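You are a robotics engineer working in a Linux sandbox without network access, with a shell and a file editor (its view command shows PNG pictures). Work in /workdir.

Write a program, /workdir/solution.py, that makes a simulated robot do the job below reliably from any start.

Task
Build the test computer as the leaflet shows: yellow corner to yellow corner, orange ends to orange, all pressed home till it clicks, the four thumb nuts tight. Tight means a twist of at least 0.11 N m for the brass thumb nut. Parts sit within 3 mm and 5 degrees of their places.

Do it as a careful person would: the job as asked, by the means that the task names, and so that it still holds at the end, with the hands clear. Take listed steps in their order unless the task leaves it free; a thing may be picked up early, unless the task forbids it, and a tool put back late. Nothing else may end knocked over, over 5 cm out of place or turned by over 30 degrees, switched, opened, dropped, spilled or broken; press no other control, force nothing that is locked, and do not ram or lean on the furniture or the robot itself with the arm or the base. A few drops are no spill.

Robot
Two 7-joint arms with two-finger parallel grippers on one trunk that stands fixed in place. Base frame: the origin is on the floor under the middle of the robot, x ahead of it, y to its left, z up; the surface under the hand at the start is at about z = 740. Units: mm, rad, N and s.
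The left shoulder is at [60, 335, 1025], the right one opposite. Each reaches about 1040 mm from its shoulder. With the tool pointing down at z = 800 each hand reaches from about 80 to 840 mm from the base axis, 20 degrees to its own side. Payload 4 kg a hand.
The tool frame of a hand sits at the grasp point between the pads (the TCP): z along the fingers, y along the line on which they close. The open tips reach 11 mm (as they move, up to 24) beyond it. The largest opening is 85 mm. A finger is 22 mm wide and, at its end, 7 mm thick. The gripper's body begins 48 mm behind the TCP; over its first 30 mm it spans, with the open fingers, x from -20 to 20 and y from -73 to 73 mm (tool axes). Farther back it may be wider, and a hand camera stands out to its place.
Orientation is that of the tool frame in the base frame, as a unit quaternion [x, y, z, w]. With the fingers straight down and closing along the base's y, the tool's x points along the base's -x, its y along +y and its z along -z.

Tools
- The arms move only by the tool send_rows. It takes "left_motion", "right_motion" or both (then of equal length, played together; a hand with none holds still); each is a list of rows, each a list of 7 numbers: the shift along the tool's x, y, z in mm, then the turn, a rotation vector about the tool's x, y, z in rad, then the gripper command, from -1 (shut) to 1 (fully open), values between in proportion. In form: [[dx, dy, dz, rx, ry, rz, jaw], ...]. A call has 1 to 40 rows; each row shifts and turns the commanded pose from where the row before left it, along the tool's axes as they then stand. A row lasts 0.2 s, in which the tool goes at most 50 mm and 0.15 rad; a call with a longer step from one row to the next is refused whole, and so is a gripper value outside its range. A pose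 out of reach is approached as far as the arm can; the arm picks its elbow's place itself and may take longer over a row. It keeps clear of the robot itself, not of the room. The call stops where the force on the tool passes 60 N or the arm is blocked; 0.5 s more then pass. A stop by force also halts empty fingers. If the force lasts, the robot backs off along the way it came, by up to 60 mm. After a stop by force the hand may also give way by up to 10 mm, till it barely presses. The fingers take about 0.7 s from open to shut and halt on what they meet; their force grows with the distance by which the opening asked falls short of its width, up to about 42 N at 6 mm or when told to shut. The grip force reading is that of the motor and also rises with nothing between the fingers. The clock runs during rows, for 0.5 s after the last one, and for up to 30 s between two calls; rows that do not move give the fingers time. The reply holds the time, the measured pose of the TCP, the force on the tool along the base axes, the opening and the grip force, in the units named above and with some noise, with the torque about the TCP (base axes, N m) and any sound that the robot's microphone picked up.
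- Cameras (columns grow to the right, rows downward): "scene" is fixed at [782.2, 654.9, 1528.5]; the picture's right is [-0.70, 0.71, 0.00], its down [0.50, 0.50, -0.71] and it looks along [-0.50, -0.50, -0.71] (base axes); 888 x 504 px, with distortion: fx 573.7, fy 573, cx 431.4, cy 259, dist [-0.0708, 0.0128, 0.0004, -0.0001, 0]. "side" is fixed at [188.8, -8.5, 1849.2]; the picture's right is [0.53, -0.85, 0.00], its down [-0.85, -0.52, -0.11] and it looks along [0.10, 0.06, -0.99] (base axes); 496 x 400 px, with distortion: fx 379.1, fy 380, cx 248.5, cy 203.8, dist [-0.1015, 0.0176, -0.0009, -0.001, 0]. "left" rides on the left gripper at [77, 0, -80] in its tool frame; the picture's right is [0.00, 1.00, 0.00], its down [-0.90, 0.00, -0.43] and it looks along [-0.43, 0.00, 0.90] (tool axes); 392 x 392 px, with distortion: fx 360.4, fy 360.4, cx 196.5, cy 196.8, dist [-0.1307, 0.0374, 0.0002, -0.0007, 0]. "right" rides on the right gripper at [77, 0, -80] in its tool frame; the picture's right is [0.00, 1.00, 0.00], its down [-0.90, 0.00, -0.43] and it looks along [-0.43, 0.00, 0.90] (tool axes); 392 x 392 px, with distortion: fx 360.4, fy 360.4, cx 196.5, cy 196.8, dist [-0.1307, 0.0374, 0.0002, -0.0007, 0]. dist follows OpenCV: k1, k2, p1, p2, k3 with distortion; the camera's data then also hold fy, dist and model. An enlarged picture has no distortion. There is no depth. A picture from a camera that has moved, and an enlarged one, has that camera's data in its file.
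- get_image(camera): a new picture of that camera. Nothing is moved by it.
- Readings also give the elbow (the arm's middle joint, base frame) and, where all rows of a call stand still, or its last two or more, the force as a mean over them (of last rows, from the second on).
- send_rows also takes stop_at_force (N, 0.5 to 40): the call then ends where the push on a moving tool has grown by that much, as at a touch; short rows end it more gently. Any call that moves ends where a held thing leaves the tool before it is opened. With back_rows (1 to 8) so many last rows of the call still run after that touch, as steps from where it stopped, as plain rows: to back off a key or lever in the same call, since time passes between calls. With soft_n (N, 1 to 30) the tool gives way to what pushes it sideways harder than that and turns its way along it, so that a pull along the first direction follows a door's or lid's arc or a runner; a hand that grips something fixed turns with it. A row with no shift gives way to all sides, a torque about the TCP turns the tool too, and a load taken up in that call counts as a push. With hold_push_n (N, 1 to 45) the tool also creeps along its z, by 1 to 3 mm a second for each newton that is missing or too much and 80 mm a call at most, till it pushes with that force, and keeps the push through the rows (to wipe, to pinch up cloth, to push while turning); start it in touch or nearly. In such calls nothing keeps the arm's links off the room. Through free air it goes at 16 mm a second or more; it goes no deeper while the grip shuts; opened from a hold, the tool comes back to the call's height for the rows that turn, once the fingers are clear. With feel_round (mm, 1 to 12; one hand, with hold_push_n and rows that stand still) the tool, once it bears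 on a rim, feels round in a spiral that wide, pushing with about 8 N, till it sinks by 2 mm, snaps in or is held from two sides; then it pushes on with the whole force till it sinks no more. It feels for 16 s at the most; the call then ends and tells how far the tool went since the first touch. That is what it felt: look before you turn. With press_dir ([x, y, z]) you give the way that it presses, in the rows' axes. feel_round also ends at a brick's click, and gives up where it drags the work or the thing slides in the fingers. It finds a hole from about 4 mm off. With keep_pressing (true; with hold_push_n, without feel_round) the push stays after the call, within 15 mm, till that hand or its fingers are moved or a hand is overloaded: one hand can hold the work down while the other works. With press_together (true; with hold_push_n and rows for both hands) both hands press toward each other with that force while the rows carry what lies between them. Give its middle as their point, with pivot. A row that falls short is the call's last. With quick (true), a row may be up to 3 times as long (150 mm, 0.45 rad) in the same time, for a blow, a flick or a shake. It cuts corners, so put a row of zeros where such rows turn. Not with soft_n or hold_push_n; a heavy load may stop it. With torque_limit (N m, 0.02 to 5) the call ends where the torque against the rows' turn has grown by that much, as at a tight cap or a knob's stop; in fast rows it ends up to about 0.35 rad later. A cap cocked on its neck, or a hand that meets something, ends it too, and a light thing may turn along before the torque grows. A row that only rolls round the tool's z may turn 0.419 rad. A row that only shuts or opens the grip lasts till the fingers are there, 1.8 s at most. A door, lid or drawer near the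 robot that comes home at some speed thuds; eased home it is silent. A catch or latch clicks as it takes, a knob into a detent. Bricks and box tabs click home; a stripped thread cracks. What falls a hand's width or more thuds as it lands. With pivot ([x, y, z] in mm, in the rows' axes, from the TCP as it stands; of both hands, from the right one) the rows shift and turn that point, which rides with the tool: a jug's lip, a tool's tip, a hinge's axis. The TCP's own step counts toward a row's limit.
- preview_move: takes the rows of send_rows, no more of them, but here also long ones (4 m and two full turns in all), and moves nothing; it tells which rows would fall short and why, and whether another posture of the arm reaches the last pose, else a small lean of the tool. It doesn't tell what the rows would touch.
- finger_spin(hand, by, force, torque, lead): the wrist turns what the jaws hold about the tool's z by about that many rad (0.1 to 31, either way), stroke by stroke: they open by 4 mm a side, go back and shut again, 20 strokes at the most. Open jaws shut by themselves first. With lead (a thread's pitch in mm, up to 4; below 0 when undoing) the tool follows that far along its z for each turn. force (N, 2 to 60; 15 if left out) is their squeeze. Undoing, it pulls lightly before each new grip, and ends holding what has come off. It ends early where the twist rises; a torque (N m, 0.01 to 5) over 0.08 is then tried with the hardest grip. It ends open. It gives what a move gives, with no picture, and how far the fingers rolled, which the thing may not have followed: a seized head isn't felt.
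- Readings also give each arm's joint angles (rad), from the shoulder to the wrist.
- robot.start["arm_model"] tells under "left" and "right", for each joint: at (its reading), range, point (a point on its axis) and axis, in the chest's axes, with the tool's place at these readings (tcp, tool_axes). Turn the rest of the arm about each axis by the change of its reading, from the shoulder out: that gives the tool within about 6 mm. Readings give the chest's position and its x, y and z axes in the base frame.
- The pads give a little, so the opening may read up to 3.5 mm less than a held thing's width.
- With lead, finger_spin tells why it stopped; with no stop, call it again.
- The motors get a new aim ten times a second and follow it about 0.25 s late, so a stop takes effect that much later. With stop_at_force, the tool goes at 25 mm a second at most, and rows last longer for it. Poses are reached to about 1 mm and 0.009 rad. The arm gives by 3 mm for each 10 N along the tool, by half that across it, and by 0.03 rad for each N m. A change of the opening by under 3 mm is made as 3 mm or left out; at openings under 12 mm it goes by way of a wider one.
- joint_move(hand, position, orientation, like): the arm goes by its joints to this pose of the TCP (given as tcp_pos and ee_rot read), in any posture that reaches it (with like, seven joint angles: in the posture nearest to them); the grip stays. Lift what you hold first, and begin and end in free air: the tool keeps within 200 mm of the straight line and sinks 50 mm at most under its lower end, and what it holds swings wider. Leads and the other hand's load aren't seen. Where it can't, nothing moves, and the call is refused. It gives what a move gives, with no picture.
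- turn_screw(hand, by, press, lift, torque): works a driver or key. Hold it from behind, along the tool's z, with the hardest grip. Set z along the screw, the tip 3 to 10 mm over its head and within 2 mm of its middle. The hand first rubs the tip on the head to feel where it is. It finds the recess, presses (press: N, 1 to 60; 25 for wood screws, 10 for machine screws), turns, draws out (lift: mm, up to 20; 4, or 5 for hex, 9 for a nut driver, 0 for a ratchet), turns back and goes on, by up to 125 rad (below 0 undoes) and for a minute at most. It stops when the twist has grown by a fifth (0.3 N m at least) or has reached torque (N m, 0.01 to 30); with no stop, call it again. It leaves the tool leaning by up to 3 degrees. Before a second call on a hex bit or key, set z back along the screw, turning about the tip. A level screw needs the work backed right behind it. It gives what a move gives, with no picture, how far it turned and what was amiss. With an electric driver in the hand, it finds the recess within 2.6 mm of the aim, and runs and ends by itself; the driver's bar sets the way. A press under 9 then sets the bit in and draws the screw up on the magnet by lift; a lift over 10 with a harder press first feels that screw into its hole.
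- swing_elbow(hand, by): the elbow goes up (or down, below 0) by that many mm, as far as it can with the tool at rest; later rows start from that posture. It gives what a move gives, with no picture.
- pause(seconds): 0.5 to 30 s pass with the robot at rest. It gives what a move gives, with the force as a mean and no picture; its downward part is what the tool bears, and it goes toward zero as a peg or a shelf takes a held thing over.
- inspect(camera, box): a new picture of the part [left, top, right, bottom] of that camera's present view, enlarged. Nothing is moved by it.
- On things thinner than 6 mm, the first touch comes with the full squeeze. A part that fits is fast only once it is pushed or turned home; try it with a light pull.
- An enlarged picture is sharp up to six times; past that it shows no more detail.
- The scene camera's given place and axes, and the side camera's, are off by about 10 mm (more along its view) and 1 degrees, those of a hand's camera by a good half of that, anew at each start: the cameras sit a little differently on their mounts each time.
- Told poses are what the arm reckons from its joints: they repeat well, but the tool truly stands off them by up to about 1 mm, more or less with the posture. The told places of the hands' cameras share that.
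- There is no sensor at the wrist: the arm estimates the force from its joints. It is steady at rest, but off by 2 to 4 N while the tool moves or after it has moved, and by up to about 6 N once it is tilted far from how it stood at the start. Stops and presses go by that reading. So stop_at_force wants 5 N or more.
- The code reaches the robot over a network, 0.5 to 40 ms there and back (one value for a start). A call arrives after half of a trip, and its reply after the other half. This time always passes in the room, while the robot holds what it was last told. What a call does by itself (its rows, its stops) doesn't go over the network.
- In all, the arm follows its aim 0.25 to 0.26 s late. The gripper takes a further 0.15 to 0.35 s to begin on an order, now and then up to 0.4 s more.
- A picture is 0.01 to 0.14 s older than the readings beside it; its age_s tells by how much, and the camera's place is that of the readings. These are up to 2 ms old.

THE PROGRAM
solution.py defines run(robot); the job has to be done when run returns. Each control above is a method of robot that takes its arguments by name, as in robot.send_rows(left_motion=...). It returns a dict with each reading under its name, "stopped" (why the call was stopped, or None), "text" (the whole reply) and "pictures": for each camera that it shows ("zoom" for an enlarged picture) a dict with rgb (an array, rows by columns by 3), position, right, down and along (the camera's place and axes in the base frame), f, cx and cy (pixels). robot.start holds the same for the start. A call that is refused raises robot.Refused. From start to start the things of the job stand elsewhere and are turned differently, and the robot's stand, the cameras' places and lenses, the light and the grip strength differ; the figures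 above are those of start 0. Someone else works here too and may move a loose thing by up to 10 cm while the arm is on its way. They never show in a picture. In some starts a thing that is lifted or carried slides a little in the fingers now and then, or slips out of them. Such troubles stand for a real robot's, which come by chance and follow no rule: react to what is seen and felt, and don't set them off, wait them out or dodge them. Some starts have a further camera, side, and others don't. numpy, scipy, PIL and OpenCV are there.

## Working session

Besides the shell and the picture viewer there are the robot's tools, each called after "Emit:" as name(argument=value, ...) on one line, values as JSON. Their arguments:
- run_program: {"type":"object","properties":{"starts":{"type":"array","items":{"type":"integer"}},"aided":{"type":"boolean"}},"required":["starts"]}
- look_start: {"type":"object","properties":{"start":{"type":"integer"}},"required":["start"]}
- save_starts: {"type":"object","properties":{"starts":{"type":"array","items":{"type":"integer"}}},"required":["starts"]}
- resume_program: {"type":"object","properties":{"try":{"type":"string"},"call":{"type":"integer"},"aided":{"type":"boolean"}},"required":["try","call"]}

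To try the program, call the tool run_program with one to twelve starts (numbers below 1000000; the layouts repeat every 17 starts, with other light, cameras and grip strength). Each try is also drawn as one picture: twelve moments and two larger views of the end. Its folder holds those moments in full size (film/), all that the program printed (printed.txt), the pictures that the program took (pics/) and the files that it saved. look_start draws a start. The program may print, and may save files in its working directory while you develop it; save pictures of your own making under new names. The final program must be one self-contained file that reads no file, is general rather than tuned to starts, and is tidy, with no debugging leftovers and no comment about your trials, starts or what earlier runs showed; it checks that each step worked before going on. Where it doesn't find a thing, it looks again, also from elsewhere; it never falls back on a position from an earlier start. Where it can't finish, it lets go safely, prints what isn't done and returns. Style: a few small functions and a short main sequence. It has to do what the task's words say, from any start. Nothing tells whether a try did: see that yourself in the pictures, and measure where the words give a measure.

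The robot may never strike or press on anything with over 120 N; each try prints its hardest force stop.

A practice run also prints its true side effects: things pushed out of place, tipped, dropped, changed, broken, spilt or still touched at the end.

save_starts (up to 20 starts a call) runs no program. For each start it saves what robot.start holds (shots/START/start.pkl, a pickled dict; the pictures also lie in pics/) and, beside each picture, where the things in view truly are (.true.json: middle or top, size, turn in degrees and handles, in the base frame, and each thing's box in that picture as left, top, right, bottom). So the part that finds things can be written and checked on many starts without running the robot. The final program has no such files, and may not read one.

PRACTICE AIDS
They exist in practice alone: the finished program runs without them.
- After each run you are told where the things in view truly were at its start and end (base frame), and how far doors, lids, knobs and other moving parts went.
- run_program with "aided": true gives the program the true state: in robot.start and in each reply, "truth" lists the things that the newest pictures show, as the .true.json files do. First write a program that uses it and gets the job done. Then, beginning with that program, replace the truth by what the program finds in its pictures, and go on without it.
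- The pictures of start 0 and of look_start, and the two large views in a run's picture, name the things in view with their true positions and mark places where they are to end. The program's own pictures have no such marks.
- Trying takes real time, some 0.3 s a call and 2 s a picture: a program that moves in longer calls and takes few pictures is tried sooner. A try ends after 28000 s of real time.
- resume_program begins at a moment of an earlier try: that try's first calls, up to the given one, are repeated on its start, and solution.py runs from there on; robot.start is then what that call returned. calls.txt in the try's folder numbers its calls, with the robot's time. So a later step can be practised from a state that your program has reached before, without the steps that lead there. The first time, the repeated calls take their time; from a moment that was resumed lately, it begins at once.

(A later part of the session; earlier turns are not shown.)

```bash
cd /workdir; cat w/src/f_find.py w/src/g_plan.py
```

```text
# ---------------------------------------------------------------- finding things

SEEN, RECOGNISED, CLEAR, SURE = 0.28, 0.36, 0.43, 0.6  # scores of a fit
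STATIONS = [(x, y, MAT) for x in (-110, 130) for y in (-330, -110, 110, 330)]
Clue = collections.namedtuple("Clue", "area colour spot rise")


def fit_mount(hand):
    """How the camera sits on the gripper, from the look of the open fingers; with the score of that fit."""
    views = [hand.look(carry(hand.tool(), (4, side * 45, -6)), 26) for side in (-1, 1)]
    for view in views:
        view.pose = SAME
    found = [inv(MOUNT) @ PAD_AXES]
    for depth, reach, cell in ((24, 12, 0.8), (4, 2, 0.4)):
        found = search(OPEN_PADS, [shift(z=d) @ found[0] for d in np.linspace(-depth, depth, 25)], views, (reach, reach, 0), cell, 3)
    guesses = [T @ shift(y=along) for T in found for along in (-5, 0, 5)]
    T, score = max((fit(OPEN_PADS, T, views, 1, (10, 10, 10, 2, 2, 2), 0.001, 16) for T in guesses), key=lambda found: found[1])
    return PAD_AXES @ inv(T), score


def calibrate(hand):
    """Roll the hand till its fingers stand out from what is behind them, and learn the camera's place."""
    q, fits = hand.read("joint angles"), []
    hand.follow([], rest=3)
    for roll in np.sign(q[6]) * np.array([1.6, 0.6, -0.4, -1.4, -2.4]):
        fits.append(fit_mount(hand))
        if fits[-1][1] > CLEAR + 0.03:
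            break
        hand.follow([hand.arm.forward(np.r_[q[:6], roll])[0]], rest=3)
    hand.mount, score = max(fits, key=lambda found: found[1])
    if score < SEEN:
        raise Trouble(f"the {hand.side} camera does not show its fingers")


def take_post(bench, hand, T):
    """Bring an empty hand to rest at T, with its fingers wide open."""
    travel(bench, hand, T)
    hand.opening = 85
    hand.follow([], rest=1 + 4 * (hand.read("width") < 80))


def visit(bench, point, distance, bearings, slants, without):
    """Take a camera to a free viewpoint with the point in sight; gives that hand and the bearing it looks toward."""
    obstacles, options = bench.obstacles(), []
    for hand, (rank, degrees), bearing in itertools.product(bench.hands, enumerate(slants), bearings):
        T = viewpoint(point, distance, bearing, degrees)
        q = None if hand.part else hand.arm.solve(T)
        if q is not None:
            options.append((rank + effort(hand, q) + (hand is not bench.active), hand, bearing, T))
    holders = [(solid, hand.tool() @ P) for hand in bench.hands if hand.part for solid, P in hand.load(False)]
    screens = [(solid, inv(P)) for solid, P in bench.things(*without) + holders if solid not in (UNSEEN, FLOORING, *without)]
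    for _, hand, bearing, T in sorted(options, key=lambda option: option[0]):
        eye = (T @ hand.mount)[:3, 3]
        hidden = any(solid.hides(*carry(back, [[point + 12 * unit(eye - point)], [eye]]), 2)[0] for solid, back in screens)
        if not hidden and clearance(T, obstacles, bare(0, 85)) > 12 and posture(hand, T, obstacles) is not None:
            with contextlib.suppress(Trouble):
                take_post(bench, hand, T)
                return hand, bearing
    return None, None


def survey(bench, point, radius, count, *without, slants=(35, 45, 25, 12), bearings=ROUND):
    """Views of a ball round the point from up to count different sides."""
    views = []
    for _ in range(count):
        hand, bearing = visit(bench, point, min(245 + radius, 380), bearings, slants, without)
        if hand is None:
            break
        views.append(bench.look(hand, point, radius, *without))
        bearings = [other for other in bearings if abs((other - bearing + 180) % 360 - 180) > 59]
    return views


def refit(bench, hand, solid, T, loose, reach=1.5, without=(), axes=SAME, focus=None):
    """Look at a solid that is within reach mm of T; gives its fitted pose and the score of the fit."""
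    point, radius = focus or (carry(T, solid.middle), solid.radius + reach + 3)
    view, guesses = bench.look(hand, point, radius, *without), [T]
    if axes is SAME and slant(view.pose) > 55:
        axes = view.pose
    if reach > 2:
        tiles = [shift(*axes[:3, :2] @ place) @ T for place in itertools.product((-reach / 1.5, 0, reach / 1.5), repeat=2)]
        guesses += search(solid, tiles, [view], (reach / 3, reach / 3, 0), reach / 6.1, 3, axes)
    fits = [fit(solid, guess, [view], min(reach, 2), loose, rounds=16, axes=axes) for guess in guesses]
    return max(fits, key=lambda found: found[1] - apart(found[0], T)[0] / 60)


def find_kit(bench):
    """Spot the mat with its holders in a whole picture, then measure the plate from close by."""
    tiles = [shift(x, y, 740 - TABLE) @ turn("z", a) for x in range(240, 720, 70) for y in range(-560, 500, 70) for a in range(-24, 25, 4)]
    for camera, first in sorted(bench.link.robot.start["pictures"].items(), key=lambda item: item[0] != "scene"):
        picture = bench.link.robot.inspect(camera=camera, box=[0, 0, *first["rgb"].shape[1::-1]])["pictures"]["zoom"]
        pose = shift(*picture["position"])
        pose[:3, :3] = np.c_[picture["right"], picture["down"], picture["along"]]
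        bench.frame = T = search(KIT, tiles, [View(picture, pose, cast(picture["rgb"]))], (40, 40, 0), 10)[0]
        views = survey(bench, carry(T, (10, -12, -14)), 200, 3, PLATE, HOLDERS)
        for solid, span, cell in ((KIT, 4, 6), (PLATE, 1, 2.5)) if views else ():
            poses = [T @ shift(4 * cell * x, 4 * cell * y, 2 * cell * z) @ turn("z", cell * k / 3)
                     for x in range(-span, span + 1) for y in range(-span, span + 1) for z in (-1, 0, 1) for k in range(-2, 3)]
            T = search(solid, poses, views, (2 * cell, 2 * cell, 0), cell)[0]
        bench.frame, score = fit(PLATE, T, views, 4, (20, 20, 20, 0.001, 0.001, 5), 0.5, 20)
        if score > CLEAR:
            return
    raise Trouble("the test frame was not found")


def find_leaflet(bench):
    """Narrow the strip behind the mat, which the hands keep out of, down to where the leaflet stands."""
    views = [view for y in (-190, 190) for view in survey(bench, carry(bench.frame, (200, y, TABLE)), 200, 1, LEAFLET_STRIP)]
    guesses = [bench.frame @ shift(235, y, TABLE) @ turn("z", a) @ turn("y", -slope)
               for y in range(-150, 151, 30) for a in range(-10, 11, 2) for slope in range(40, 71, 5)]
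    if len(views) == 2:
        T, score = fit(LEAFLET, search(LEAFLET, guesses, views, (40, 16, 0), 4)[0], views, 6, (20, 20, 3, 1, 5, 5), 0.5, 20)
        if score > CLEAR:
            bench.leaflet = LEAFLET_STAND, inv(bench.frame) @ T @ turn("y", -6)


def confirm(bench, part):
    """Look closely whether the part is where it is thought to be; if not, it counts as lost."""
    solid, views = part.solid, survey(bench, carry(part.pose, part.solid.middle), part.solid.radius + 12, 2, part)
    guesses = [search(solid, [part.pose @ turn("z", degrees + off) for off in (-3, 0, 3)], views, (5, 5, 0), solid.radius / 50 + 0.3)[0]
               for degrees in range(0, 360 // len(part.turns), 90) if views]
    fits = [fit(solid, guess, views, 1.5, (5, 5, 0.2, 3, 3, 5), 0.6) for guess in guesses]
    fits = [(score * colouring(solid, T, views), T) for T, score in fits if score > RECOGNISED]
    score, T = max(fits, key=lambda found: found[0], default=(0, None))
    if score > (SEEN if part.large else RECOGNISED):
        part.pose = T
    else:
        part.lose()


def blobs(view, mask, level, colour):
    """The connected patches of a mask as clues at that height or on a known thing over it, save for specks and thin lines."""
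    eye, clues = view.pose[:3, 3], []
    scale = view.f * np.cos(np.radians(slant(view.pose))) / (eye[2] - level)
    mask = cv2.morphologyEx(mask.astype(np.uint8), cv2.MORPH_OPEN, np.ones((int(2.5 * scale) + 1,) * 2, np.uint8))
    _, _, stats, centres = cv2.connectedComponentsWithStats(mask)
    for area, spot in zip(stats[1:, 4] / scale ** 2, view.on_level(centres[1:], level)):
        rise = (eye - spot) / (eye - spot)[2]
        ladder = spot + np.outer(range(0, 130, 2), rise)
        clues.append(Clue(area, colour, ladder[view.shows(ladder).argmax()], rise))
    return clues


def stains(bench, view, own, parts):
    """Patches of the parts' colours on the mat and the table that no known thing accounts for."""
    view.screens = [(solid, T) for solid, T in bench.things() + own if solid not in (WRIST, FLOORING, HOLDERS)]
    floor, found = bench.frame[2, 3] + TABLE + 5, []
    for colour in {colour for part in parts for colour in part.solid.painted} - {"pale"}:
        mask = view.mask(colour) & (view.mask("grey") | (colour != "black"))
        spots = view.on_level(np.c_[columns, rows], floor)
        mask[rows, columns] = view.shows(spots, 4) & (carry(inv(bench.frame), spots)[:, 0] > TABLE_EDGE + 1)
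        found += blobs(view, mask, floor, colour)
    return found


def remember_board(bench):
    """Keep a view from above of the test frame, to tell later what has come to lie on it."""
    seated = [part for part in bench.parts if part.seated]
    bench.before = next(iter(survey(bench, carry(bench.frame, PLATE.pieces[0, :3]), 165, 1, PLATE, *seated, slants=(4, 15))), None)


def changes(bench):
    """Patches on the test frame that look other than in the remembered view."""
    before, level, kernel = bench.before, bench.frame[2, 3], np.ones((3, 3), np.uint8)
    take_post(bench, before.hand, before.tool)
    view = before.hand.look(carry(bench.frame, PLATE.pieces[0, :3]), 165, [(part.solid, part.pose) for part in bench.parts if part.seated])
    spots = view.on_level(np.dstack(np.meshgrid(*map(np.arange, view.size))), level + 4)
    new, old = np.sqrt(view.smooth + 4), np.sqrt(sample(before.smooth, before.project(spots)) + 4)
    new *= np.median(old / new, axis=(0, 1))
    mask = np.maximum(new - cv2.dilate(old, kernel), cv2.erode(old, kernel) - new).max(2) > 0.85
    mask &= np.all(np.abs(carry(inv(bench.frame), spots) - PLATE.pieces[0, :3])[..., :2] < PLATE.pieces[0, 3:5] + 8, axis=2)
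    return blobs(view, cv2.morphologyEx(mask.astype(np.uint8), cv2.MORPH_CLOSE, kernel, iterations=3), level, None)


def missing(parts):
    return [part for part in parts if part.pose is None]


def suspects(parts, clue, least):
    """One missing part of each kind that could show as this clue, with at least that share of it in sight."""
    return list({part.solid: part for part in reversed(missing(parts)) if clue.colour in (None, *part.solid.painted)
                 and least < clue.area / np.sort(np.ptp(part.solid.paint(clue.colour), axis=0))[1:].prod() < 3}.values())


def examine(bench, parts, clue, least=RECOGNISED):
    """Look at a clue from several sides. A doubtful find is only noted, in case no better one turns up."""
    radius = max(part.solid.radius for part in parts)
    views = survey(bench, clue.spot + clue.rise * radius / 2, 12 + 1.6 * radius, 3)
    if len(views) > 1:
        T, score, part = max(((*recognise(part, views, clue, bench.likelihood), part) for part in parts), key=lambda found: found[1])
        if score > (SURE if part.troubled else RECOGNISED):
            part.pose = T
        elif score > max(SEEN if part.large else least, part.guess[0]):
            part.guess = score, T


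def comb(bench, parts, least, **sides):
    """Look over the bench for the missing parts, beginning where they last were."""
    places, tried, place = [carry(bench.frame, station) for station in STATIONS], [], None
    hints = [np.r_[carry(part.last, part.solid.middle)[:2], places[0][2]] for part in missing(parts) if part.last is not None]
    while (hints or places) and missing(parts):
        place = hints.pop() if hints else places.pop(np.argmin([np.linalg.norm(other - (other if place is None else place)) for other in places]))
        for view in survey(bench, place, 200, 1, BOARD, PLATE, HOLDERS, **sides):
            own = bench.carried()
            while fresh := [clue for clue in stains(bench, view, own, parts) if suspects(parts, clue, least)
                            and all(np.linalg.norm(clue.spot - other.spot) > 12 for other in tried)]:
                tried.append(min(fresh, key=lambda clue: np.linalg.norm(clue.spot - place) / clue.area))
                examine(bench, suspects(parts, tried[-1], least), tried[-1])


def locate(bench, parts):
    """Search for the missing parts: where they were left, on the test frame, then all over the bench from several sides."""
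    for part in missing(parts):
        if part.last is not None and bench.likelihood(part, part.last) == 1:
            corners = carry(part.last, part.solid.corners)
            examine(bench, [part], Clue(0, None, np.r_[corners.mean(0)[:2], corners[:, 2].min()], np.eye(3)[2]))
    for clue in sorted(changes(bench), key=lambda clue: -clue.area)[:3] if bench.before and missing(parts) else ():
        if suspects(parts, clue, 0.1):
            examine(bench, suspects(parts, clue, 0.1), clue, SEEN)
    for least, slants, bearings in ((0.25, (8, 20, 32), ROUND), (0.15, (30, 20, 40), ROUND[:6]), (0.1, (30, 20, 40), ROUND[6:])):
        comb(bench, parts, least, slants=slants, bearings=bearings)
        for part in missing(parts):
            part.pose = part.guess[1]


def watch(bench):
    """Make sure that the tall loose parts are still where they were, as the hands pass close by them."""
    tall = [part for part in bench.parts if part.solid in (COOLER, FAN, CARD) and part.pose is not None and not part.seated]
    views = tall and survey(bench, np.mean([carry(part.pose, part.solid.middle) for part in tall], axis=0), 200, 1, *tall, slants=(20, 8, 32))
    for part, view in itertools.product(tall, views):
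        view.screens = [(solid, T) for solid, T in bench.things(part) if solid not in (FLOORING, FURNITURE)]
        if fit(part.solid, part.pose, [view], 1.5, (1, 1, 0.1, 1, 1, 1), 0.5)[1] < CLEAR:
            confirm(bench, part)
    locate(bench, tall)


def take_stock(bench):
    """Find all the parts, the tall ones first, so that the hands keep clear of them."""
    for part in bench.parts:
        part.pose = None if part.home is None else bench.frame @ part.home
    for large in (True, False):
        group = [part for part in bench.parts if part.large == large]
        for part in group:
            if part.pose is not None:
                confirm(bench, part)
        locate(bench, group)


# ---------------------------------------------------------------- choosing grips

Move = collections.namedtuple("Move", "cost hand grip place opening goal release")
Way = collections.namedtuple("Way", "cost moves ready")


def access(T, moves, width, obstacles):
    """For each shift of the tool from T: what the tightness round a thing of that width costs, and the best opening."""
    def gap(solid, place=SAME):
        return gaps(solid.at(T @ place), obstacles, moves @ T[:3, :3].T)

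    behind = np.minimum(gap(WRIST), gap(WRIST, shift(z=-45))) - 6
    openings = np.clip(width + np.array([14, 9, 5]), 12, 85)
    spare = np.array([np.minimum(behind, gap(fingers(width, opening))) if behind.max() > 0.5 else behind for opening in openings])
    costs = np.where(spare > 0.5, 2 / np.maximum(spare, 0.5) + 12 / (openings - width)[:, None], np.inf)
    hidden = gap(SIGHT, shift(z=-15) @ SIGHT_PLACE) < 0
    return costs.min(0) + 3 * hidden + max(slant(T @ SIGHT_PLACE) - 45, 0) / 15, openings[costs.argmin(0)]


def steady_attitudes(solid):
    """Those of the solid's square attitudes in which it stays put on a flat top."""
    weights = solid.pieces[:, 3:6].prod(1)
    for R in (SAME, turn("x", 90), turn("x", -90), turn("y", 90), turn("y", -90)):
        corners = carry(R, solid.corners - weights @ solid.pieces[:, :3] / weights.sum())
        feet = corners[corners[:, 2] < corners[:, 2].min() + 1]
        if min(*-feet[:, :2].min(0), *feet[:, :2].max(0)) > -0.2 * feet[0, 2]:
            yield R


def cheapest(options, count):
    return min(itertools.islice(options, count), key=lambda option: option.cost, default=None)


class Planner:
    """Ways to bring one part to its place: at once, after laying it down anew, or by passing it to the other hand."""

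    def __init__(self, bench, part, *extra):
        self.bench, self.part, self.goals = bench, part, bench.goals(part)
        self.obstacles, self.known = np.vstack([bench.obstacles(part), *extra]), {}

    def access(self, pose, grip):
        key = grip, pose.tobytes()
            self.known[key] = access(pose @ grip.pose, grip.shifts[0], grip.width, self.obstacles)

    def moves(self, start, goals, care=20):
        """Moves with one grip from start to one of the goals, the less leaning ones first."""
        options = [(grip.cost + (lean / 40) ** 2 + (slant(goal @ grip.pose) / care) ** 2, grip, goal)
                   for grip in self.part.grips if (lean := slant(start @ grip.pose)) < 66 for goal in goals if slant(goal @ grip.pose) < 71]
        for cost, grip, goal in sorted(options, key=lambda option: option[0]):
            if not len(grip.shifts[0]) or np.isinf(self.access(start, grip)[0]).all():
                continue
            (taking, openings), (leaving, releases) = self.access(start, grip), self.access(goal, grip)
            costs = cost + grip.shifts[1] + taking + leaving + bool(self.part.presses) * grip.shifts[2] * (40 / care) ** 2
            k = costs.argmin()
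            place = grip.pose @ shift(*grip.shifts[0][k])
            for hand in self.bench.hands if np.isfinite(costs[k]) else ():
                postures = [posture(hand, pose @ place, self.obstacles) for pose in (start, goal)]
                if all(q is not None for q in postures):
                    yield Move(costs[k] + effort(hand, *postures) / 6, hand, grip, place, openings[k], goal, releases[k])

    def rests(self, like):
        """Poses on free parts of the mat, steady or in the attitude of the given pose."""
        solid, frame = self.part.solid, self.bench.frame
        clutter = np.vstack([other.at(T) for other, T in self.bench.things(self.part) if other is not FLOORING])
        spots = np.array(list(itertools.product(range(-80, 140, 20), range(-380, 380, 20), [MAT]))) @ frame[:3, :3].T
        free = gaps(Solid([box(2 * solid.radius + 20, 2 * solid.radius + 20, (0, 60))]).at(frame), clutter, spots)
        free += 40 * (free > 0) - np.linalg.norm(frame[:3, 3] + spots - like[:3, 3], axis=1) / 20
        for _ in range(4):
            spot = spots[free.argmax()]
            free[np.linalg.norm(spots - spot, axis=1) < 130] -= 99
            for yaw, R in itertools.product(range(0, 360, 45), [shift(*-like[:3, 3]) @ like, *steady_attitudes(solid)]):
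                T = turn("z", yaw) @ R @ shift(*-solid.middle)
                yield shift(*frame[:3, 3] + spot) @ shift(z=0.5 - carry(T, solid.corners)[:, 2].min()) @ T

    def lay_downs(self, start):
        return filter(None, (cheapest(self.moves(start, [rest], 40), 4) for rest in self.rests(start)))

    def meeting(self, *moves):
        """A pose of the part in which both hands reach their grips with their arms clear of each other; or None."""
        poses = shift(self.bench.frame[0, 3] + 30, 0, 880) @ attitudes(360)[::5] @ shift(*-self.part.solid.middle)
        strain = sum((((poses @ move.place @ shift(z=-310))[:, :3, 3] - move.hand.arm.shoulder - (330, 0, 150)) ** 2).sum(1) for move in moves)
        for pose in (shift(z=rise) @ poses[k] for rise in (0, 110) for k in np.argsort(strain)[:80]):
            if all(clearance(pose @ move.place, self.obstacles, bare(0, 85)) > 15 for move in moves):
                postures = [posture(move.hand, pose @ move.place, self.obstacles) for move in moves]
                if all(q is not None for q in postures) and gaps(*(move.hand.arm.limbs(q) for move, q in zip(moves, postures))) > 30:
                    return pose
        return None

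    def directly(self, start):
        return (Way(move.cost, [move], True) for move in self.moves(start, self.goals))

    def by_regrip(self, start):
        for first in self.lay_downs(start):
            if then := cheapest(self.directly(first.goal), 4):
                yield Way(first.cost + then.cost, [first], False)

    def by_handover(self, start):
        for first, goal in itertools.product(itertools.islice(self.moves(start, [start], 90), 40), self.goals[:2]):
            release = min(first.grip.width + 12, 85)
            giver = np.vstack([solid.at(goal @ first.place @ shift(z=-back)) for solid, _ in bare(first.grip.width, release) for back in (0, 25, 50)])
            giver[:, 3:6] += 2.5
            second = cheapest((move for move in Planner(self.bench, self.part, giver).moves(goal, [goal]) if move.hand is not first.hand), 4)
            meeting = second and self.meeting(first, second)
            if meeting is not None:
                yield Way(first.cost + second.cost, [first._replace(goal=meeting, release=release), second], True)

    def by_trial(self, start):
        """Lay the part down more upright or more in the open; the fingers may turn it as they close."""
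        middle = shift(*carry(start, self.part.solid.middle))
        for degrees in (0, -15, 15, -30, 30):
            skew = inv(start) @ middle @ turn("z", degrees) @ inv(middle) @ start
            for move in self.lay_downs(start @ skew):
                yield Way(move.cost + 60 + abs(degrees) - 10 * move.goal[2, 2], [move._replace(place=skew @ move.place, goal=move.goal @ inv(skew))], False)

    def shove(self, pieces, way):
        """A hand and a pose from which its closed fingertips can push the part's pieces along the way; or None."""
        body, (tips, _), (wrist, _) = pieces[self.part.solid.body], *bare(0, 0)
        behind = np.outer(np.arange(-50, 0), unit(way[-1]))
        for lean, rise, bearing, roll in itertools.product((0, 20, 35), (0, 2), ROUND, (0, 90)):
            T = shift(*body[:3] + (0, 0, rise + lean / 8)) @ turn("z", bearing) @ turn("x", lean) @ turn("z", roll) @ DOWN @ shift(z=-tip_reach(0))
            T = shift(*behind[(gaps(tips.at(T), pieces, behind) < 1.5).argmax() - 1]) @ T
            if gaps(tips.at(T), self.obstacles, way).min() > 0.5 and gaps(wrist.at(T), self.obstacles, way).min() > 7:
                for hand in self.bench.hands:
                    if all(posture(hand, P, self.obstacles) is not None for P in (T, shift(*way[-1]) @ T)):
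                        return hand, T
        return None

    def by_nudge(self, start):
        """Push the part out of a tight spot, along what it lies on."""
        pieces, slim = self.part.solid.at(start), self.part.solid.at(start)
        slim[:, 3:6] = np.maximum(slim[:, 3:6] - 2.5, 0.1)
        foot = Solid([box(1, 1, (carry(start, self.part.solid.corners)[:, 2].min() - 6, start[2, 3]))]).at(shift(*carry(start, self.part.solid.middle)[:2]))
        for length, bearing in itertools.product((12, 25, 45, 75), range(0, 360, 15)):
            way = carry(turn("z", bearing), np.linspace(0, (length, 0, 0), 12))
            goal, spare = shift(*way[-1]) @ start, gaps(slim, self.obstacles, way)
            if spare.min() > min(spare[0], 0) - 0.1 and gaps(foot, self.obstacles, 1.2 * way).max() < 0 and (shove := self.shove(pieces, way)):
                then = cheapest(self.moves(goal, [goal], 90), 2)
                yield Way(70 + (then.cost + length / 10 if then else 99 - length / 10), [Move(0, shove[0], None, inv(start) @ shove[1], 0, goal, 0)], False)

    def plan(self):
        """The moves to make next, and whether they end over the part's place."""
        ways = []
        for options, count, enough in ((self.directly, 24, 26), (self.by_regrip, 12, 45), (self.by_handover, 6, 70),
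                                       (self.by_trial, 24, 85), (self.by_nudge, None, np.inf)):
            ways += itertools.islice(options(self.part.pose), count)
            if ways and cheapest(ways, None).cost < enough:
                return cheapest(ways, None)[1:]
        raise Trouble(f"no way was found to get hold of the {self.part.name}")
```

```bash
cd /workdir; cat w/dev.py; for d in runs/035_*; do echo "== $d"; cat $d/printed.txt | grep -v '^\s*$' | cut -c1-200 | tail -12; done
```

```text
import pickle, time, os, sys, glob, traceback, resource
SKIP_TIGHT, STOP_AT, ONLY, CHECKPOINTS, DROPS, WALL, BEGUN = False, 99, None, True, (), 100, time.time()
FORCE_DRAG = 0
LOG, RAW, META = open('log.txt', 'w'), open('raw.txt', 'w'), open('meta.pkl', 'wb')
DEG = np.array([1, 1, 1, 57.2958, 57.2958, 57.2958])
CALLS, CLOCK, STATE = [0], [0.0], {}
def note(*a):
    with np.printoptions(precision=1, suppress=True, linewidth=220):
        print('[%d %.0f c%.0f]' % (CALLS[0], CLOCK[0], time.process_time()), *[round(float(x), 2) if isinstance(x, (float, np.floating)) else x for x in a], file=LOG, flush=True)
def dv(T): return untwist(T) * DEG
def record(**k): pickle.dump(k, META); META.flush()
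START = int(os.getcwd().split('start')[-1].split('_')[0]) if 'start' in os.getcwd() else 0
class Spy:
    def __init__(self, robot, start=None):
        self._r, self.start, self.Refused = robot, start or robot.start, robot.Refused
    def __getattr__(self, name):
        f = getattr(self._r, name)
        def call(**k):
            CALLS[0] += 1
            r = f(**k)
            CLOCK[0] = r.get('time_s', CLOCK[0])
            if name not in ('inspect', 'get_image'):
                side = k.get('hand') or ('left' if 'left_motion' in k else 'right')
                opts = {a: b for a, b in k.items() if 'motion' not in a}
                rows = k.get(side + '_motion', ())
                extra = [l for l in r['text'].split('\n') if l.strip() and not l.startswith(('left_', 'right_', 'time_s', 'chest'))]
                print('[%d %.1f]' % (CALLS[0], CLOCK[0]), name, side[0], len(rows), opts or '', r[side + '_tcp_pos'], 'F', r[side + '_ft_force'], 'M', r[side + '_torque'], 'w', r[side + '_width'], r[side + '_grip_force'], 'q', r[side + '_joint angles'], *extra, file=RAW, flush=True)
                if r.get('heard'): note('    heard', r['heard'])
                if name == 'finger_spin': note('    spin', r['stopped'], *[e[:300] for e in extra])
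                if r['stopped'] and 'stop_at_force' not in k and name != 'finger_spin': note('    STOPPED', name, r['stopped'])
            return r
        return call
def checkpoint(bench, label=''):
    if not CHECKPOINTS: return
    st = dict(label=label, start=bench.link.robot.start, frame=bench.frame, leaflet=(sname(bench.leaflet[0]), bench.leaflet[1]), active=bench.active and bench.active.side,
              parts=[{k: v for k, v in vars(p).items() if k in ('pose', 'seated', 'last')} for p in bench.parts],
              hands=[dict(mount=h.mount, opening=h.opening, white=h.white) for h in bench.hands])
    st['start'] = {k: ({c: {a: (b if a != 'rgb' else np.broadcast_to(np.uint8([[[100, 100, 100]]]), b.shape[:2] + (3,))[:, :, :]) for a, b in p.items()} for c, p in v.items() if c != 'x'} if k == 'pictures' else v) for k, v in st['start'].items()}
    bench.link.act('pause', seconds=0.5)
    st['calls'], st['time'] = CALLS[0], bench.link.readings['time_s']
    import gzip; pickle.dump(st, gzip.open('state_%d_%.2f.pkl' % (CALLS[0], st['time']), 'wb'))
    note('CHECKPOINT', label, 'call', CALLS[0], 'MB', resource.getrusage(0).ru_maxrss // 1000)
_Bench = Bench
def Bench(robot):
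    import gzip
    t = robot.start['time_s']
    STATE['resumed'] = t >= 1
    if t < 1:
        STATE['bench'] = _Bench(Spy(robot)); return STATE['bench']
    found = sorted(glob.glob('/workdir/runs/*_start%d/state_*.pkl' % START) + glob.glob('/workdir/runs/*_start%d_*/state_*.pkl' % START), key=lambda f: (round(abs(float(f.split('_')[-1][:-4]) - t), 1), -os.path.getmtime(f)))
    st = pickle.load(gzip.open(found[0], 'rb'))
    note('resumed', found[0], t)
    bench = STATE['bench'] = _Bench(Spy(robot, st['start']))
    bench.link.readings, bench.frame, CALLS[0] = robot.start, st['frame'], st['calls']
    for p, d in zip(bench.parts, st['parts']): vars(p).update(d)
    for h, d in zip(bench.hands, st['hands']): vars(h).update(d)
    bench.leaflet = globals()[st['leaflet'][0]], st['leaflet'][1]
    bench.active = next((h for h in bench.hands if h.side == st['active']), None)
    return bench
def sname(solid): return next((k for k, v in globals().items() if v is solid and k.isupper()), '?')
def kit(T):
    f = STATE['bench'].frame
    return T if f is None else inv(f) @ T
def brief(T): return '%s tilt %.0f' % (np.round(kit(T)[:3, 3], 1), np.degrees(np.arccos(np.clip(T[2, 2], -1, 1))))
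def wrap(name, owner=None):
    def deco(g):
        f = getattr(owner, name) if owner else globals()[name]
        h = lambda *a, **k: g(f, *a, **k)
        setattr(owner, name, h) if owner else globals().__setitem__(name, h)
    return deco
def caller(n=3):
    return sys._getframe(n).f_code.co_name
@wrap('look', Hand)
def _(f, hand, point, radius, screens=()):
    v = f(hand, point, radius, screens); v.call = CALLS[0]; STATE['view'] = v
    record(view=v.call, pose=v.pose, tool=v.tool, white=hand.white, side=hand.side, screens=[(s.pieces, T) for s, T in screens], point=point, radius=radius, width=float(hand.read('width')))
    return v
def draw(label, solid, T, views, score=0, **more):
    record(label='%d_%s' % (CALLS[0], label), solid=sname(solid), T=T, views=[getattr(v, 'call', None) for v in views], score=score, **more)
@wrap('__init__', Trouble)
def _(f, self, *a):
    f(self, *a); note('  TROUBLE', caller(), *a)
@wrap('refit')
def _(f, bench, hand, solid, T, loose, reach=1.5, without=(), axes=SAME, focus=None):
    P, sc = f(bench, hand, solid, T, loose, reach, without, axes, focus)
    m = carry(P, solid.middle) - carry(T, solid.middle)
    note('  refit', caller(), sname(solid), 'moved', m @ axes[:3, :3], dv(P @ inv(T))[3:] @ axes[:3, :3], 'score', sc)
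    draw(caller() + '_' + sname(solid), solid, P, [STATE['view']], sc, T0=T)
    return P, sc
@wrap('survey')
def _(f, *a, **k):
    STATE['views'] = v = f(*a, **k)
    if len(v) < a[3]: note('  survey', caller(), 'got', len(v), 'of', a[3])
    return v
@wrap('fit_mount')
def _(f, hand):
    M, sc = f(hand); note('mount', hand.side, dv(inv(MOUNT) @ M), sc); return M, sc
@wrap('calibrate')
def _(f, hand):
    if not STATE['resumed']: f(hand)
@wrap('find_kit')
def _(f, bench):
    if not STATE['resumed']:
        f(bench); note('kit', dv(bench.frame)); draw('kit', PLATE, bench.frame, STATE['views'])
@wrap('find_leaflet')
def _(f, bench):
    if not STATE['resumed']:
        f(bench); T = bench.leaflet[1]; note('leaflet', sname(bench.leaflet[0]), T[:3, 3], Rotation.from_matrix(T[:3, :3]).as_euler('ZYX', True), STATE['fits'][-1][1])
@wrap('take_stock')
def _(f, bench):
    if not STATE['resumed']:
        f(bench); note('STOCK', [p.name for p in bench.parts if p.pose is None])
        record(stock=[p.pose for p in bench.parts], frame=bench.frame, leaflet=(sname(bench.leaflet[0]), bench.leaflet[1]))
@wrap('fit')
def _(f, solid, T, views, *a, **k):
    r = f(solid, T, views, *a, **k); STATE.setdefault('fits', []).append(r); STATE['fits'] = STATE['fits'][-5:]; STATE['fitviews'] = views
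    if caller(2) == 'watch': STATE['watch'].append('%s %.2f' % (sname(solid), r[1]))
    return r
@wrap('confirm')
def _(f, bench, part):
    T = part.pose; STATE['fits'] = []; f(bench, part)
    P, sc = max(STATE['fits'], key=lambda r: r[1], default=(T, 0))
    note('confirm', part.name, 'LOST' if part.pose is None else dv(inv(T) @ part.pose), sc)
    draw('confirm_' + sname(part.solid), part.solid, P if part.pose is None else part.pose, STATE['views'], sc, T0=T)
@wrap('recognise')
def _(f, part, views, clue, likelihood):
    T, sc = f(part, views, clue, likelihood)
    note('  recognise', part.name, clue.colour, '%.0f' % clue.area, np.round(carry(inv(STATE['bench'].frame), clue.spot)[:2]), len(views), 'views', sc, 'L', likelihood(part, T), brief(T), 'mid', carry(T, part.solid.middle))
    draw('recognise_' + sname(part.solid), part.solid, T, views, sc, clue=tuple(clue))
    return T, sc
def smove(m): return 'DRAG %s %s' % (m.hand.side, brief(m.goal)) if m.grip is None else '%s cost %.1f w %.0f open %.0f/%.0f slant at goal %.0f' % (m.hand.side, m.cost, m.grip.width, m.opening, m.release, slant(m.goal @ m.place))
@wrap('plan', Planner)
def _(f, self):
    if FORCE_DRAG and getattr(self.part, 'dropped', 0) and self.part.dropped < FORCE_DRAG + 1 and (ways := list(itertools.islice(self.by_nudge(self.part.pose), 20))):
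        self.part.dropped += 1; moves, ready = ways[-1][1:]
    else: moves, ready = f(self)
    note('  plan', self.part.name, brief(self.part.pose), 'ready' if ready else 'DETOUR', 'slant %.0f' % slant(self.part.pose @ moves[0].place), *map(smove, moves))
    return moves, ready
@wrap('feel', Hand)
def _(f, hand, T, force, stride=1.2):
    r = f(hand, T, force, stride)
    if 'ins' in STATE: STATE['ins'].append('feel:%s' % np.round((hand.tool() - STATE['T'])[:3, 3], 1))
    elif r or caller() not in ('grasp', 'take', '<genexpr>'): note('    feel', caller(), force, r, 'short by', (hand.tool() - T)[:3, 3], 'F', hand.read('ft_force'))
    return r
@wrap('check_hold')
def _(f, bench, hand, doubt):
    was = hand.held; STATE['fits'] = []
    try: f(bench, hand, doubt)
    finally:
        if len(STATE['fits']) > 1:
            P, sc = max(STATE['fits'][-5:], key=lambda r: r[1]); m = hand.part.solid.middle if hand.part else np.zeros(3)
            note('  side check', len(STATE['fitviews']), 'views', sc, carry(hand.held, m) - carry(was, m), dv(hand.held @ inv(was))[3:])
            if hand.part: draw('side_' + sname(hand.part.solid), hand.part.solid, P, STATE['fitviews'], sc)
@wrap('grasp')
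def _(f, bench, part, move):
    f(bench, part, move); note('  grasped', part.name, 'width', float(move.hand.read('width')), 'of', move.grip.width)
@wrap('place')
def _(f, bench, hand):
    part = hand.part
    if part.name in DROPS and not hasattr(part, 'dropped'):
        part.dropped = True; dev_drop(bench, hand)
    c = bench.link.clicks; f(bench, hand); note('  placed, clicks', bench.link.clicks - c)
def dev_drop(bench, hand):
    rng, part = np.random.default_rng(START * 100 + bench.parts.index(hand.part)), hand.part
    goal = bench.goal(part, hand.move.goal)
    for _ in range(20):
        xy, a = rng.uniform((-70, -70), (70, 80)), rng.uniform(0, 6.28)
        d = np.array([np.cos(a), np.sin(a), 0]) * 25
        for z in range(30, 200, 10):
            T = shift(*(carry(bench.frame, (*xy, z)) - goal[:3, 3])) @ goal @ inv(hand.held)
            if min(clearance(shift(*d * k) @ T, bench.obstacles(), hand.load() + bare(0, 85)) for k in (-2, 0, 2)) > 22: break
        if posture(hand, T, bench.obstacles()) is not None: break
    travel(bench, hand, shift(*-2 * d) @ T); hand.follow([])
    step = list(map(float, d @ hand.tool()[:3, :3])) + [0, 0, 0]
    part.last, hand.part, hand.opening = T @ hand.held, None, min(hand.move.grip.width + 25, 85)
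    hand.send([step] * 4)
    note('  DEV DROP', part.name, brief(part.last))
    raise Trouble('dev drop')
@wrap('insert')
def _(f, hand, T, firmly):
    STATE['ins'], STATE['T'] = [], T
    try: return f(hand, T, firmly)
    finally: note('    insert', *STATE.pop('ins'))
@wrap('try_spots')
def _(f, hand, T, doubt):
    r = f(hand, T, doubt); note('   spots', r); return r
@wrap('comes_free', Hand)
def _(f, hand):
    t = hand.tare; r = f(hand); d = hand.read('ft_force')[2] - t
    if not r or d < -7: note('   comes_free', r, d)
    return r
@wrap('push', Hand)
def _(f, hand, force):
    c = hand.link.clicks; f(hand, force)
    if 'ins' in STATE: STATE['ins'].append('%d:%s F%.0f%s' % (force, np.round((hand.tool() - STATE['T'])[:3, 3], 1), hand.read('ft_force')[2], '*' * (hand.link.clicks - c)))
@wrap('changes')
def _(f, bench):
    r = f(bench); note('  changes', bench.before.call, STATE['view'].call, [(round(c.area), *np.round(carry(inv(bench.frame), c.spot)[:2]).tolist()) for c in r]); return r
@wrap('route')
def _(f, bench, hand, T, margin):
    r = f(bench, hand, T, margin)
    if margin < 20: note('  narrow route', hand.side, bool(r), sys._getframe(4).f_code.co_name, sys._getframe(5).f_code.co_name)
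    if time.time() - BEGUN > WALL * 60: note('WALL LIMIT'); print('WALL LIMIT'); raise SystemExit
    return r
@wrap('put_away')
def _(f, bench, hand):
    note('  put_away', hand.part.name); f(bench, hand)
@wrap('withdraw')
def _(f, hand, opening):
    if hand.part: note('  release', hand.part.name, brief(hand.tool() @ hand.held), 'F', hand.read('ft_force'), 'w', float(hand.read('width')))
    f(hand, opening)
@wrap('watch')
def _(f, bench):
    STATE['watch'] = []; f(bench); note('  watch', *STATE.pop('watch'))
@wrap('tighten')
def _(f, bench, nut):
    if not SKIP_TIGHT: f(bench, nut); note('  tight')
@wrap('build_in')
def _(f, bench, part):
    k = bench.parts.index(part)
    if part.seated or (ONLY and k not in ONLY): return
    checkpoint(bench, 'before %d %s' % (k, part.name))
    if k >= STOP_AT: raise SystemExit
    f(bench, part)
@wrap('run')
def _(f, robot):
    try: f(robot)
    except SystemExit: pass
    except Exception: note(traceback.format_exc()); print('CRASH', traceback.format_exc()[-300:])
    note('END MB', resource.getrusage(0).ru_maxrss // 1000)
== runs/035_start1020
Attempt 1: the beeper module has slid too far in the fingers.
The computer is built.
== runs/035_start1021
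Attempt 1: the beeper module is not where it was.
The computer is built.
== runs/035_start1022
Attempt 1: the cooler fan is not where it was.
The computer is built.
== runs/035_start1024
Attempt 1: the chipset heat sink did not click.
The computer is built.
== runs/035_start1025
The computer is built.
== runs/035_start1026
The computer is built.
== runs/035_start1028
The computer is built.
== runs/035_start1029
Attempt 1: out of the left arm's reach.
The computer is built.
== runs/035_start1035
Attempt 1: the processor has left the fingers.
Attempt 1: the chipset heat sink has left the fingers.
Attempt 1: the beeper module has slid too far in the fingers.
Attempt 2: the beeper module is not where it was.
Attempt 3: the beeper module has left the fingers.
The computer is built.
```

```bash
cd /workdir; cat w/src/c_vision.py; cat w/st.py
```

```text
# ---------------------------------------------------------------- pictures

# Ranges of hue, saturation and brightness against the picture as a whole.
COLOURS = {"red": ((-14, 9), (0.58, 1), (0.15, 9)), "orange": ((8, 32), (0.45, 1), (0.15, 9)), "gold": ((32, 66), (0.3, 1), (0.15, 9)),
           "green": ((100, 180), (0.25, 1), (0.1, 9)), "blue": ((208, 250), (0.5, 1), (0.05, 9)), "teal": ((170, 230), (0.13, 0.5), (0.35, 9)),
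           "pink": ((-35, 14), (0.2, 0.6), (0.4, 9)), "black": ((-60, 300), (0, 0.4), (0, 0.45)), "pale": ((-60, 300), (0, 0.17), (0.4, 9)),
           "grey": ((-60, 300), (0, 0.17), (0, 9))}


def cast(rgb):
    """A camera's colour cast, from the greyer half of a picture."""
    tints = (rgb / (rgb.mean(axis=2, keepdims=True) + 1e-3))[(rgb.min(axis=2) > 20) & (rgb.max(axis=2) < 250)]
    spread = np.ptp(tints, axis=1)
    return np.median(tints[spread <= np.median(spread)], axis=0)


class View:
    """An enlarged picture with the true pose of its camera."""

    def __init__(self, picture, pose, white, screens=()):
        self.rgb, self.pose, self.screens, self.masks = (picture["rgb"] / white).astype(np.float32), pose, list(screens), {}
        self.f, self.centre = picture["f"], np.array([picture["cx"], picture["cy"]]) - 0.5
        self.size = np.array(self.rgb.shape[1::-1])
        self.smooth = cv2.GaussianBlur(self.rgb, (0, 0), 0.9)
        self.slopes = [cv2.Sobel(22 * np.sqrt(self.smooth + 4), -1, *d, scale=1 / 8) for d in ((1, 0), (0, 1))]

    def mask(self, colour):
        if not self.masks:
            hue, saturation, value = cv2.split(cv2.cvtColor(self.smooth, cv2.COLOR_RGB2HSV))
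            channels = (hue + 60) % 360 - 60, saturation, value / np.percentile(value, 70)
            self.masks = {name: np.all([(low <= c) & (c <= high) for c, (low, high) in zip(channels, ranges)], axis=0) for name, ranges in COLOURS.items()}
        return self.masks[colour]

    def project(self, points):
        c = carry(inv(self.pose), points)
        return self.centre + self.f * c[..., :2] / np.maximum(c[..., 2:], 1.0)

    def inside(self, pixels, rim=3):
        return np.all((pixels > rim) & (pixels < self.size - 1 - rim), axis=-1)

    def on_level(self, pixels, z):
        """Where the rays through these pixels meet the height z."""
        flat = (np.asarray(pixels) - self.centre) / self.f
        ray = np.concatenate([flat, flat[..., :1] * 0 + 1], axis=-1) @ self.pose[:3, :3].T
        return self.pose[:3, 3] + ray * (z - self.pose[2, 3]) / ray[..., 2:]

    def shows(self, points, grow=0.15):
        """Which points are in the picture and not behind one of the known things."""
        shown = self.inside(self.project(points))
        for solid, T in self.screens:
            back = inv(T)
            shown[shown] = ~solid.hides(carry(back, points[shown]), carry(back, self.pose[:3, 3]), grow)
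        return shown

    def visible_edges(self, solid, T):
        eye = carry(inv(T), self.pose[:3, 3])
        points = solid.edge_points(solid.edges, eye)
        shown = self.shows(carry(T, points))
        shown[shown] = ~solid.hides(points[shown], eye)
        return solid.edges[shown]

    def trace(self, solid, T, rows):
        """The points of these edge rows, their pixels and their normals in the picture."""
        points = carry(T, solid.edge_points(rows, carry(inv(T), self.pose[:3, 3])))
        pixels = self.project(points)
        along = unit(self.project(points + 0.1 * rows[:, 4:7] @ T[:3, :3].T) - pixels)
        return points, pixels, along[:, ::-1] * (1, -1)

    def contrast(self, pixels, normals):
        """The slope of colour across the given normals, less that along the edges."""
        gx, gy = (sample(s, pixels) for s in self.slopes)
        nx, ny = normals[..., :1], normals[..., 1:]
        across, along = (np.sqrt(((gx * a + gy * b) ** 2).sum(-1)) for a, b in ((nx, ny), (ny, -nx)))
        return np.maximum(across - along, 0)

    def nearest_edges(self, pixels, normals, reach):
        """Per pixel, how far along its normal the likeliest edge lies, and how distinct that is."""
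        steps = np.arange(-int(reach) - 2, int(reach) + 3, dtype=np.float32)
        c = self.contrast(pixels[:, None] + steps[:, None] * normals[:, None], normals[:, None])
        before, here, after = c[:, :-2], c[:, 1:-1], c[:, 2:]
        distinct = here / (here + FAINT) * ((here >= before) & (here > after))
        best = (distinct * np.exp(-(steps[1:-1] / reach) ** 2)).argmax(1)
        before, here, after, distinct = (a[np.arange(len(c)), best] for a in (before, here, after, distinct))
        return steps[1:-1][best] + np.clip((after - before) / (4 * here - 2 * before - 2 * after + 1e-6), -1, 1), distinct


FAINT = 4.0


def sample(image, pixels):
    grid = np.asarray(pixels, np.float32).reshape(len(pixels), -1, 2)
    return cv2.remap(image, grid, None, cv2.INTER_LINEAR).reshape(*pixels.shape[:-1], *image.shape[2:])


def fit(solid, T, views, reach, loose=(20, 20, 20, 30, 30, 30), slack=0.02, rounds=12, axes=SAME):
    """Pull the pose T until the solid's edges lie on those in the views; give it with the share of edges met.

    Edges are first sought within reach mm. The pose may leave T by about loose (mm and degrees, along the
    given axes), and each camera may be about slack mm beside its place.
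    """
    first, offsets = T @ shift(*solid.middle), np.zeros((len(views), 2))
    root = np.kron(np.eye(2), axes[:3, :3].T @ T[:3, :3]) / np.r_[loose[:3], np.radians(loose[3:])][:, None]
    stiff = np.eye(6 + offsets.size) / slack ** 2
    stiff[:6, :6] = root.T @ root
    met = np.zeros(2)
    for count, left in enumerate(np.linspace(1, 0, rounds)):
        if count % 4 == 0:
            edges = [view.visible_edges(solid, T) for view in views]
        centre = T @ shift(*solid.middle)
        H, g = stiff, -stiff @ np.r_[untwist(inv(first) @ centre), offsets.ravel()]
        met = np.zeros(2)
        for k, view in enumerate(views):
            if len(edges[k]) < 5:
                continue
            points, pixels, normals = view.trace(solid, T, edges[k])
            ray = carry(inv(view.pose), points)
            scale = view.f / ray[:, 2].mean()
            window = 1.5 * max(reach * scale / 1.5, 1) ** left
            miss, distinct = view.nearest_edges(pixels + offsets[k] * scale, normals, window)
            pull = np.c_[normals, -(normals * ray[:, :2]).sum(1) / ray[:, 2]] * view.f / ray[:, 2:]
            pull = pull @ view.pose[:3, :3].T @ T[:3, :3]
            J = np.zeros((len(points), len(g)))
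            J[:, :6] = np.c_[pull, np.cross(carry(inv(centre), points), pull)]
            J[:, 6 + 2 * k:8 + 2 * k] = normals * scale
            weight = distinct ** 2 / (1 + (2 * miss / window) ** 2) / (window ** 2 * 4)
            H, g = H + J.T @ (J * weight[:, None]), g + J.T @ (weight * miss)
            met += (distinct * np.exp(-(miss / max(1.5, 0.15 * scale)) ** 2)).sum(), len(points)
        step = np.linalg.solve(H, g)
        T, offsets = centre @ twist(step) @ shift(*-solid.middle), offsets + step[6:].reshape(-1, 2)
    return T, met[0] / max(met[1], 30)


def colouring(solid, T, views, cue=None):
    """A factor of about 1 or less for how well the solid's colours show in the views; the cue must be in sight."""
    points, names = solid.patches
    counts = {name: np.array([2.0 * (name != cue), 3]) for name in solid.painted}
    for view in views:
        shown = view.shows(carry(T, points)) & ~solid.hides(points, carry(inv(T), view.pose[:3, 3]))
        x, y = view.project(carry(T, points[shown])).round().astype(int).T
        for name, count in counts.items():
            met = view.mask(name)[y, x][names[shown] == name]
            count += met.sum(), len(met)
    shares = {name: met / seen for name, (met, seen) in counts.items()}
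    return (0.35 + 0.8 * np.mean(list(shares.values()))) * min(0.3 + 2 * shares.get(cue, 1), 1)


def evidence(view, colours, size):
    """Maps, at size pixels a cell, of what speaks for an edge in each of eight directions and for each colour."""
    kernel, maps = np.ones((int(size) // 2 * 2 + 1,) * 2, np.uint8), []
    for a in np.arange(8) * np.pi / 8:
        across, along = (np.linalg.norm(view.slopes[0] * np.cos(b) + view.slopes[1] * np.sin(b), axis=2) for b in (a, a + np.pi / 2))
        strength = np.maximum(across - 1.5 * along, 0).astype(np.float32)
        spread = cv2.GaussianBlur(cv2.dilate(strength / (strength + 2 * FAINT), kernel), (0, 0), size / 2.5)
        maps.append(spread - 0.6 * cv2.blur(spread, (int(5 * size),) * 2) - 0.1)
    for mask in map(view.mask, colours):
        reward = min(-np.log(mask.mean() + 1e-3) / 3, 1)
        maps.append(PAINT * (cv2.blur(mask.astype(np.float32), kernel.shape) * (reward + 0.5) - 0.5))
    return np.array([cv2.resize(100 * m, None, fx=1 / size, fy=1 / size, interpolation=cv2.INTER_AREA) for m in maps], np.int8)


PAINT = 0.7


def match_table(view, solid, poses, size, span):
    """For each pose, the evidence for it when it is shifted by up to span cells in the picture."""
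    pad, few = 2 * span + 1, len(poses) > 99
    maps = np.pad(evidence(view, solid.painted, size), ((0, 0), (pad, pad), (pad, pad)))
    windows = np.lib.stride_tricks.sliding_window_view(maps, (pad, pad), axis=(1, 2))
    rows = solid.edges[np.random.default_rng(0).permutation(len(solid.edges))[:240 if few else 2000]]
    patches = solid.patches[0][::4 if few else 1]
    paints = 8 + np.arange(len(solid.patches[0]))[::4 if few else 1] // 150
    table = []
    for batch in np.array_split(poses, len(poses) // 200 + 1):
        R, t = batch[:, :3, :3], batch[:, None, :3, 3]
        eyes = (view.pose[:3, 3] - t) @ R
        points = np.concatenate([solid.edge_points(rows, eyes[:, 0]), np.tile(patches, (len(batch), 1, 1))], axis=1)
        shown = ~solid.hides(points, eyes)
        points = points @ R.transpose(0, 2, 1) + t
        shown[shown] = view.shows(points[shown])
        pixels = view.project(points)
        along = view.project(points[:, :len(rows)] + 0.1 * rows[:, 4:7] @ R.transpose(0, 2, 1)) - pixels[:, :len(rows)]
        kinds = np.c_[np.round(np.arctan2(along[..., 0], -along[..., 1]) * 8 / np.pi).astype(int) % 8, np.tile(paints, (len(batch), 1))]
        x, y = np.moveaxis(((pixels + 0.5) / size).astype(int) + span + 1, -1, 0)
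        table += [windows[kinds[i, k], y[i, k], x[i, k]].sum(0, np.float32) for i, k in enumerate(shown)]
    return np.array(table)


def search(solid, poses, views, reach, cell, best=1, axes=SAME):
    """The poses, shifted by up to reach (mm along each of the axes), that match the views best."""
    poses = np.array(poses)
    moves = np.array(list(itertools.product(*[cell * np.arange(-(r // cell), r // cell + 1) for r in reach]))) @ axes[:3, :3].T
    middle, scores = np.mean([carry(T, solid.middle) for T in poses], axis=0), 0
    for view in views:
        size = cell * view.f / carry(inv(view.pose), middle)[2]
        cells = np.round((view.project(middle + moves) - view.project(middle)) / size).astype(int)
        span = np.abs(cells).max()
        scores += match_table(view, solid, poses, size, span)[:, cells[:, 1] + span, cells[:, 0] + span]
    return [shift(*moves[scores[i].argmax()]) @ poses[i] for i in np.argsort(-scores.max(1))[:best]]


@functools.cache
def attitudes(rolls):
    """Turns that point z everywhere, each rolled about z through so many degrees."""
    tilts = np.degrees(np.arccos(np.linspace(1, -1, 170)))
    return np.array([turn("z", 137.5 * k) @ turn("y", tilt) @ turn("z", roll) for k, tilt in enumerate(tilts) for roll in range(0, rolls, 15)])


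WOBBLES = np.array([twist((0, 0, 0, *v)) for v in itertools.product(np.radians(np.arange(-24, 25, 8)), repeat=3)])


def recognise(part, views, clue, likelihood):
    """The pose, however it is turned, in which the part lies with the clue's colour on the clue's ray; with its score."""
    def unlike(T, others, degrees):
        return all(apart(T, other @ turn("z", angle))[1] > degrees for other in others for angle in part.turns)

    def weigh(guesses, reach):
        for T, score in (fit(solid, guess, views, reach, slack=0.6) for guess in guesses):
            fits.append((T, score * colouring(solid, T, views, clue.colour) * likelihood(part, T)))
        fits.sort(key=lambda found: -found[1])

    solid, fits, tried, turns = part.solid, [], [], attitudes(360 // len(part.turns))
    cell, anchor, body = solid.radius / 9, solid.paint(clue.colour).mean(0), shift(*solid.pieces[solid.body, :3])
    heights = -((solid.corners - anchor) @ turns[:, 2, :3].T).min(0)
    poses = np.array([shift(*clue.spot + clue.rise * height) @ R for R, height in zip(turns, heights)]) @ shift(*-anchor)
    for reach, step, distinct in [(6 + 4 * cell, cell, 22)] + [(3 * cell, cell / 2, 7)] * 6:
        guesses = []
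        for T in search(solid, poses, views, (reach, reach, min(reach, 12 + step)), step, 60):
            if len(guesses) < 8 and unlike(T, guesses, distinct):
                guesses.append(T)
        weigh(guesses, 1.5 * step)
        fresh = [T for T, _ in fits if unlike(T, tried, 14)]
        if not fresh or tried and not 0.2 < fits[0][1] < 0.6:
            break
        tried.append(fresh[0])
        poses = fresh[0] @ shift(*solid.middle) @ WOBBLES @ shift(*-solid.middle)
    weigh([fits[0][0] @ body @ turn(axis, degrees) @ inv(body) for axis in "xyz" for degrees in (90, 180, 270)], cell)
    return fits[0]
exec(open('/workdir/w/tools.py').read())
import gzip
class FakeRobot:
    class Refused(Exception): pass
    def __init__(self,start): self.start=start
def from_state(run,label):
    for f in sorted(glob.glob('/workdir/runs/%s/state_*.pkl'%run),key=os.path.getmtime):
        st=pickle.load(gzip.open(f,'rb'))
        if st['label'].startswith('before %d '%label): break
    else: return None
    b=Bench(FakeRobot(st['start'])); b.frame=st['frame']; b.leaflet=globals()[st['leaflet'][0]],st['leaflet'][1]
    for p,d in zip(b.parts,st['parts']): vars(p).update(d)
    for h,d in zip(b.hands,st['hands']):
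        vars(h).update(d); b.link.readings[h.side+'_joint angles']=list(REST)
    return b
def sm(m): return '%s c%.0f w%.0f o%.0f g%.0f'%(m.hand.side[0],m.cost,m.grip.width,m.opening,slant(m.goal@m.place))
def sname(solid): return next((k for k, v in globals().items() if v is solid and k.isupper()), '?')
def why(b,part,pose,top=8,limit=66):
    things=b.things(part); out=[]; P_=Planner(b,part)
    for i,g in enumerate(part.grips):
        T=pose@g.pose
        if slant(T)>limit or not len(g.shifts[0]): continue
        mv=g.shifts[0]@T[:3,:3].T
        G=[(gaps(s.at(T),o.at(P),mv)-6*(s is WRIST),sname(o),sname(s)) for s,_ in bare(g.width,min(g.width+5,85)) for o,P in things]
        A=np.array([x[0] for x in G]); k=A.min(0).argmax(); j=A[:,k].argmin(); TT=T@shift(*g.shifts[0][k])
        ik=''.join(h.side[0] for h in b.hands if h.arm.solve(TT) is not None)
        rk=''.join(h.side[0] for h in b.hands if posture(h,TT,P_.obstacles) is not None)
        out.append((-A[j,k]+50*(not ik),'   grip %d w%.0f z %s y %s gap %.1f %s ik %s reach %s cost %.1f'%(i,g.width,np.round(T[:3,2],1),np.round(T[:3,1],1),A[j,k],G[j][1:],ik,rk,(P_.access(pose,g)[0]+g.shifts[1]).min())))
    for _,l in sorted(out)[:top]: print(l)
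    print('   (%d grips, %d upright enough)'%(len(part.grips),len(out)))
def at_call(b,run,call):
    for l in open('/workdir/runs/%s/raw.txt'%run):
        m=re.match(r'\[(\d+) \S+ \w+ ([lr]) .*? w (\S+) \S+ q (\[[^]]*\])',l)
        if m and int(m[1])<=call:
            h=b.hands[m[2]=='r']; q=np.array(eval(m[4])); T=h.arm.forward(q)[0]; R=b.link.readings
            R[h.side+'_joint angles'],R[h.side+'_tcp_pos'],R[h.side+'_ee_rot'],R[h.side+'_width']=q,T[:3,3],Rotation.from_matrix(T[:3,:3]).as_quat(),float(m[3])
    return b
```

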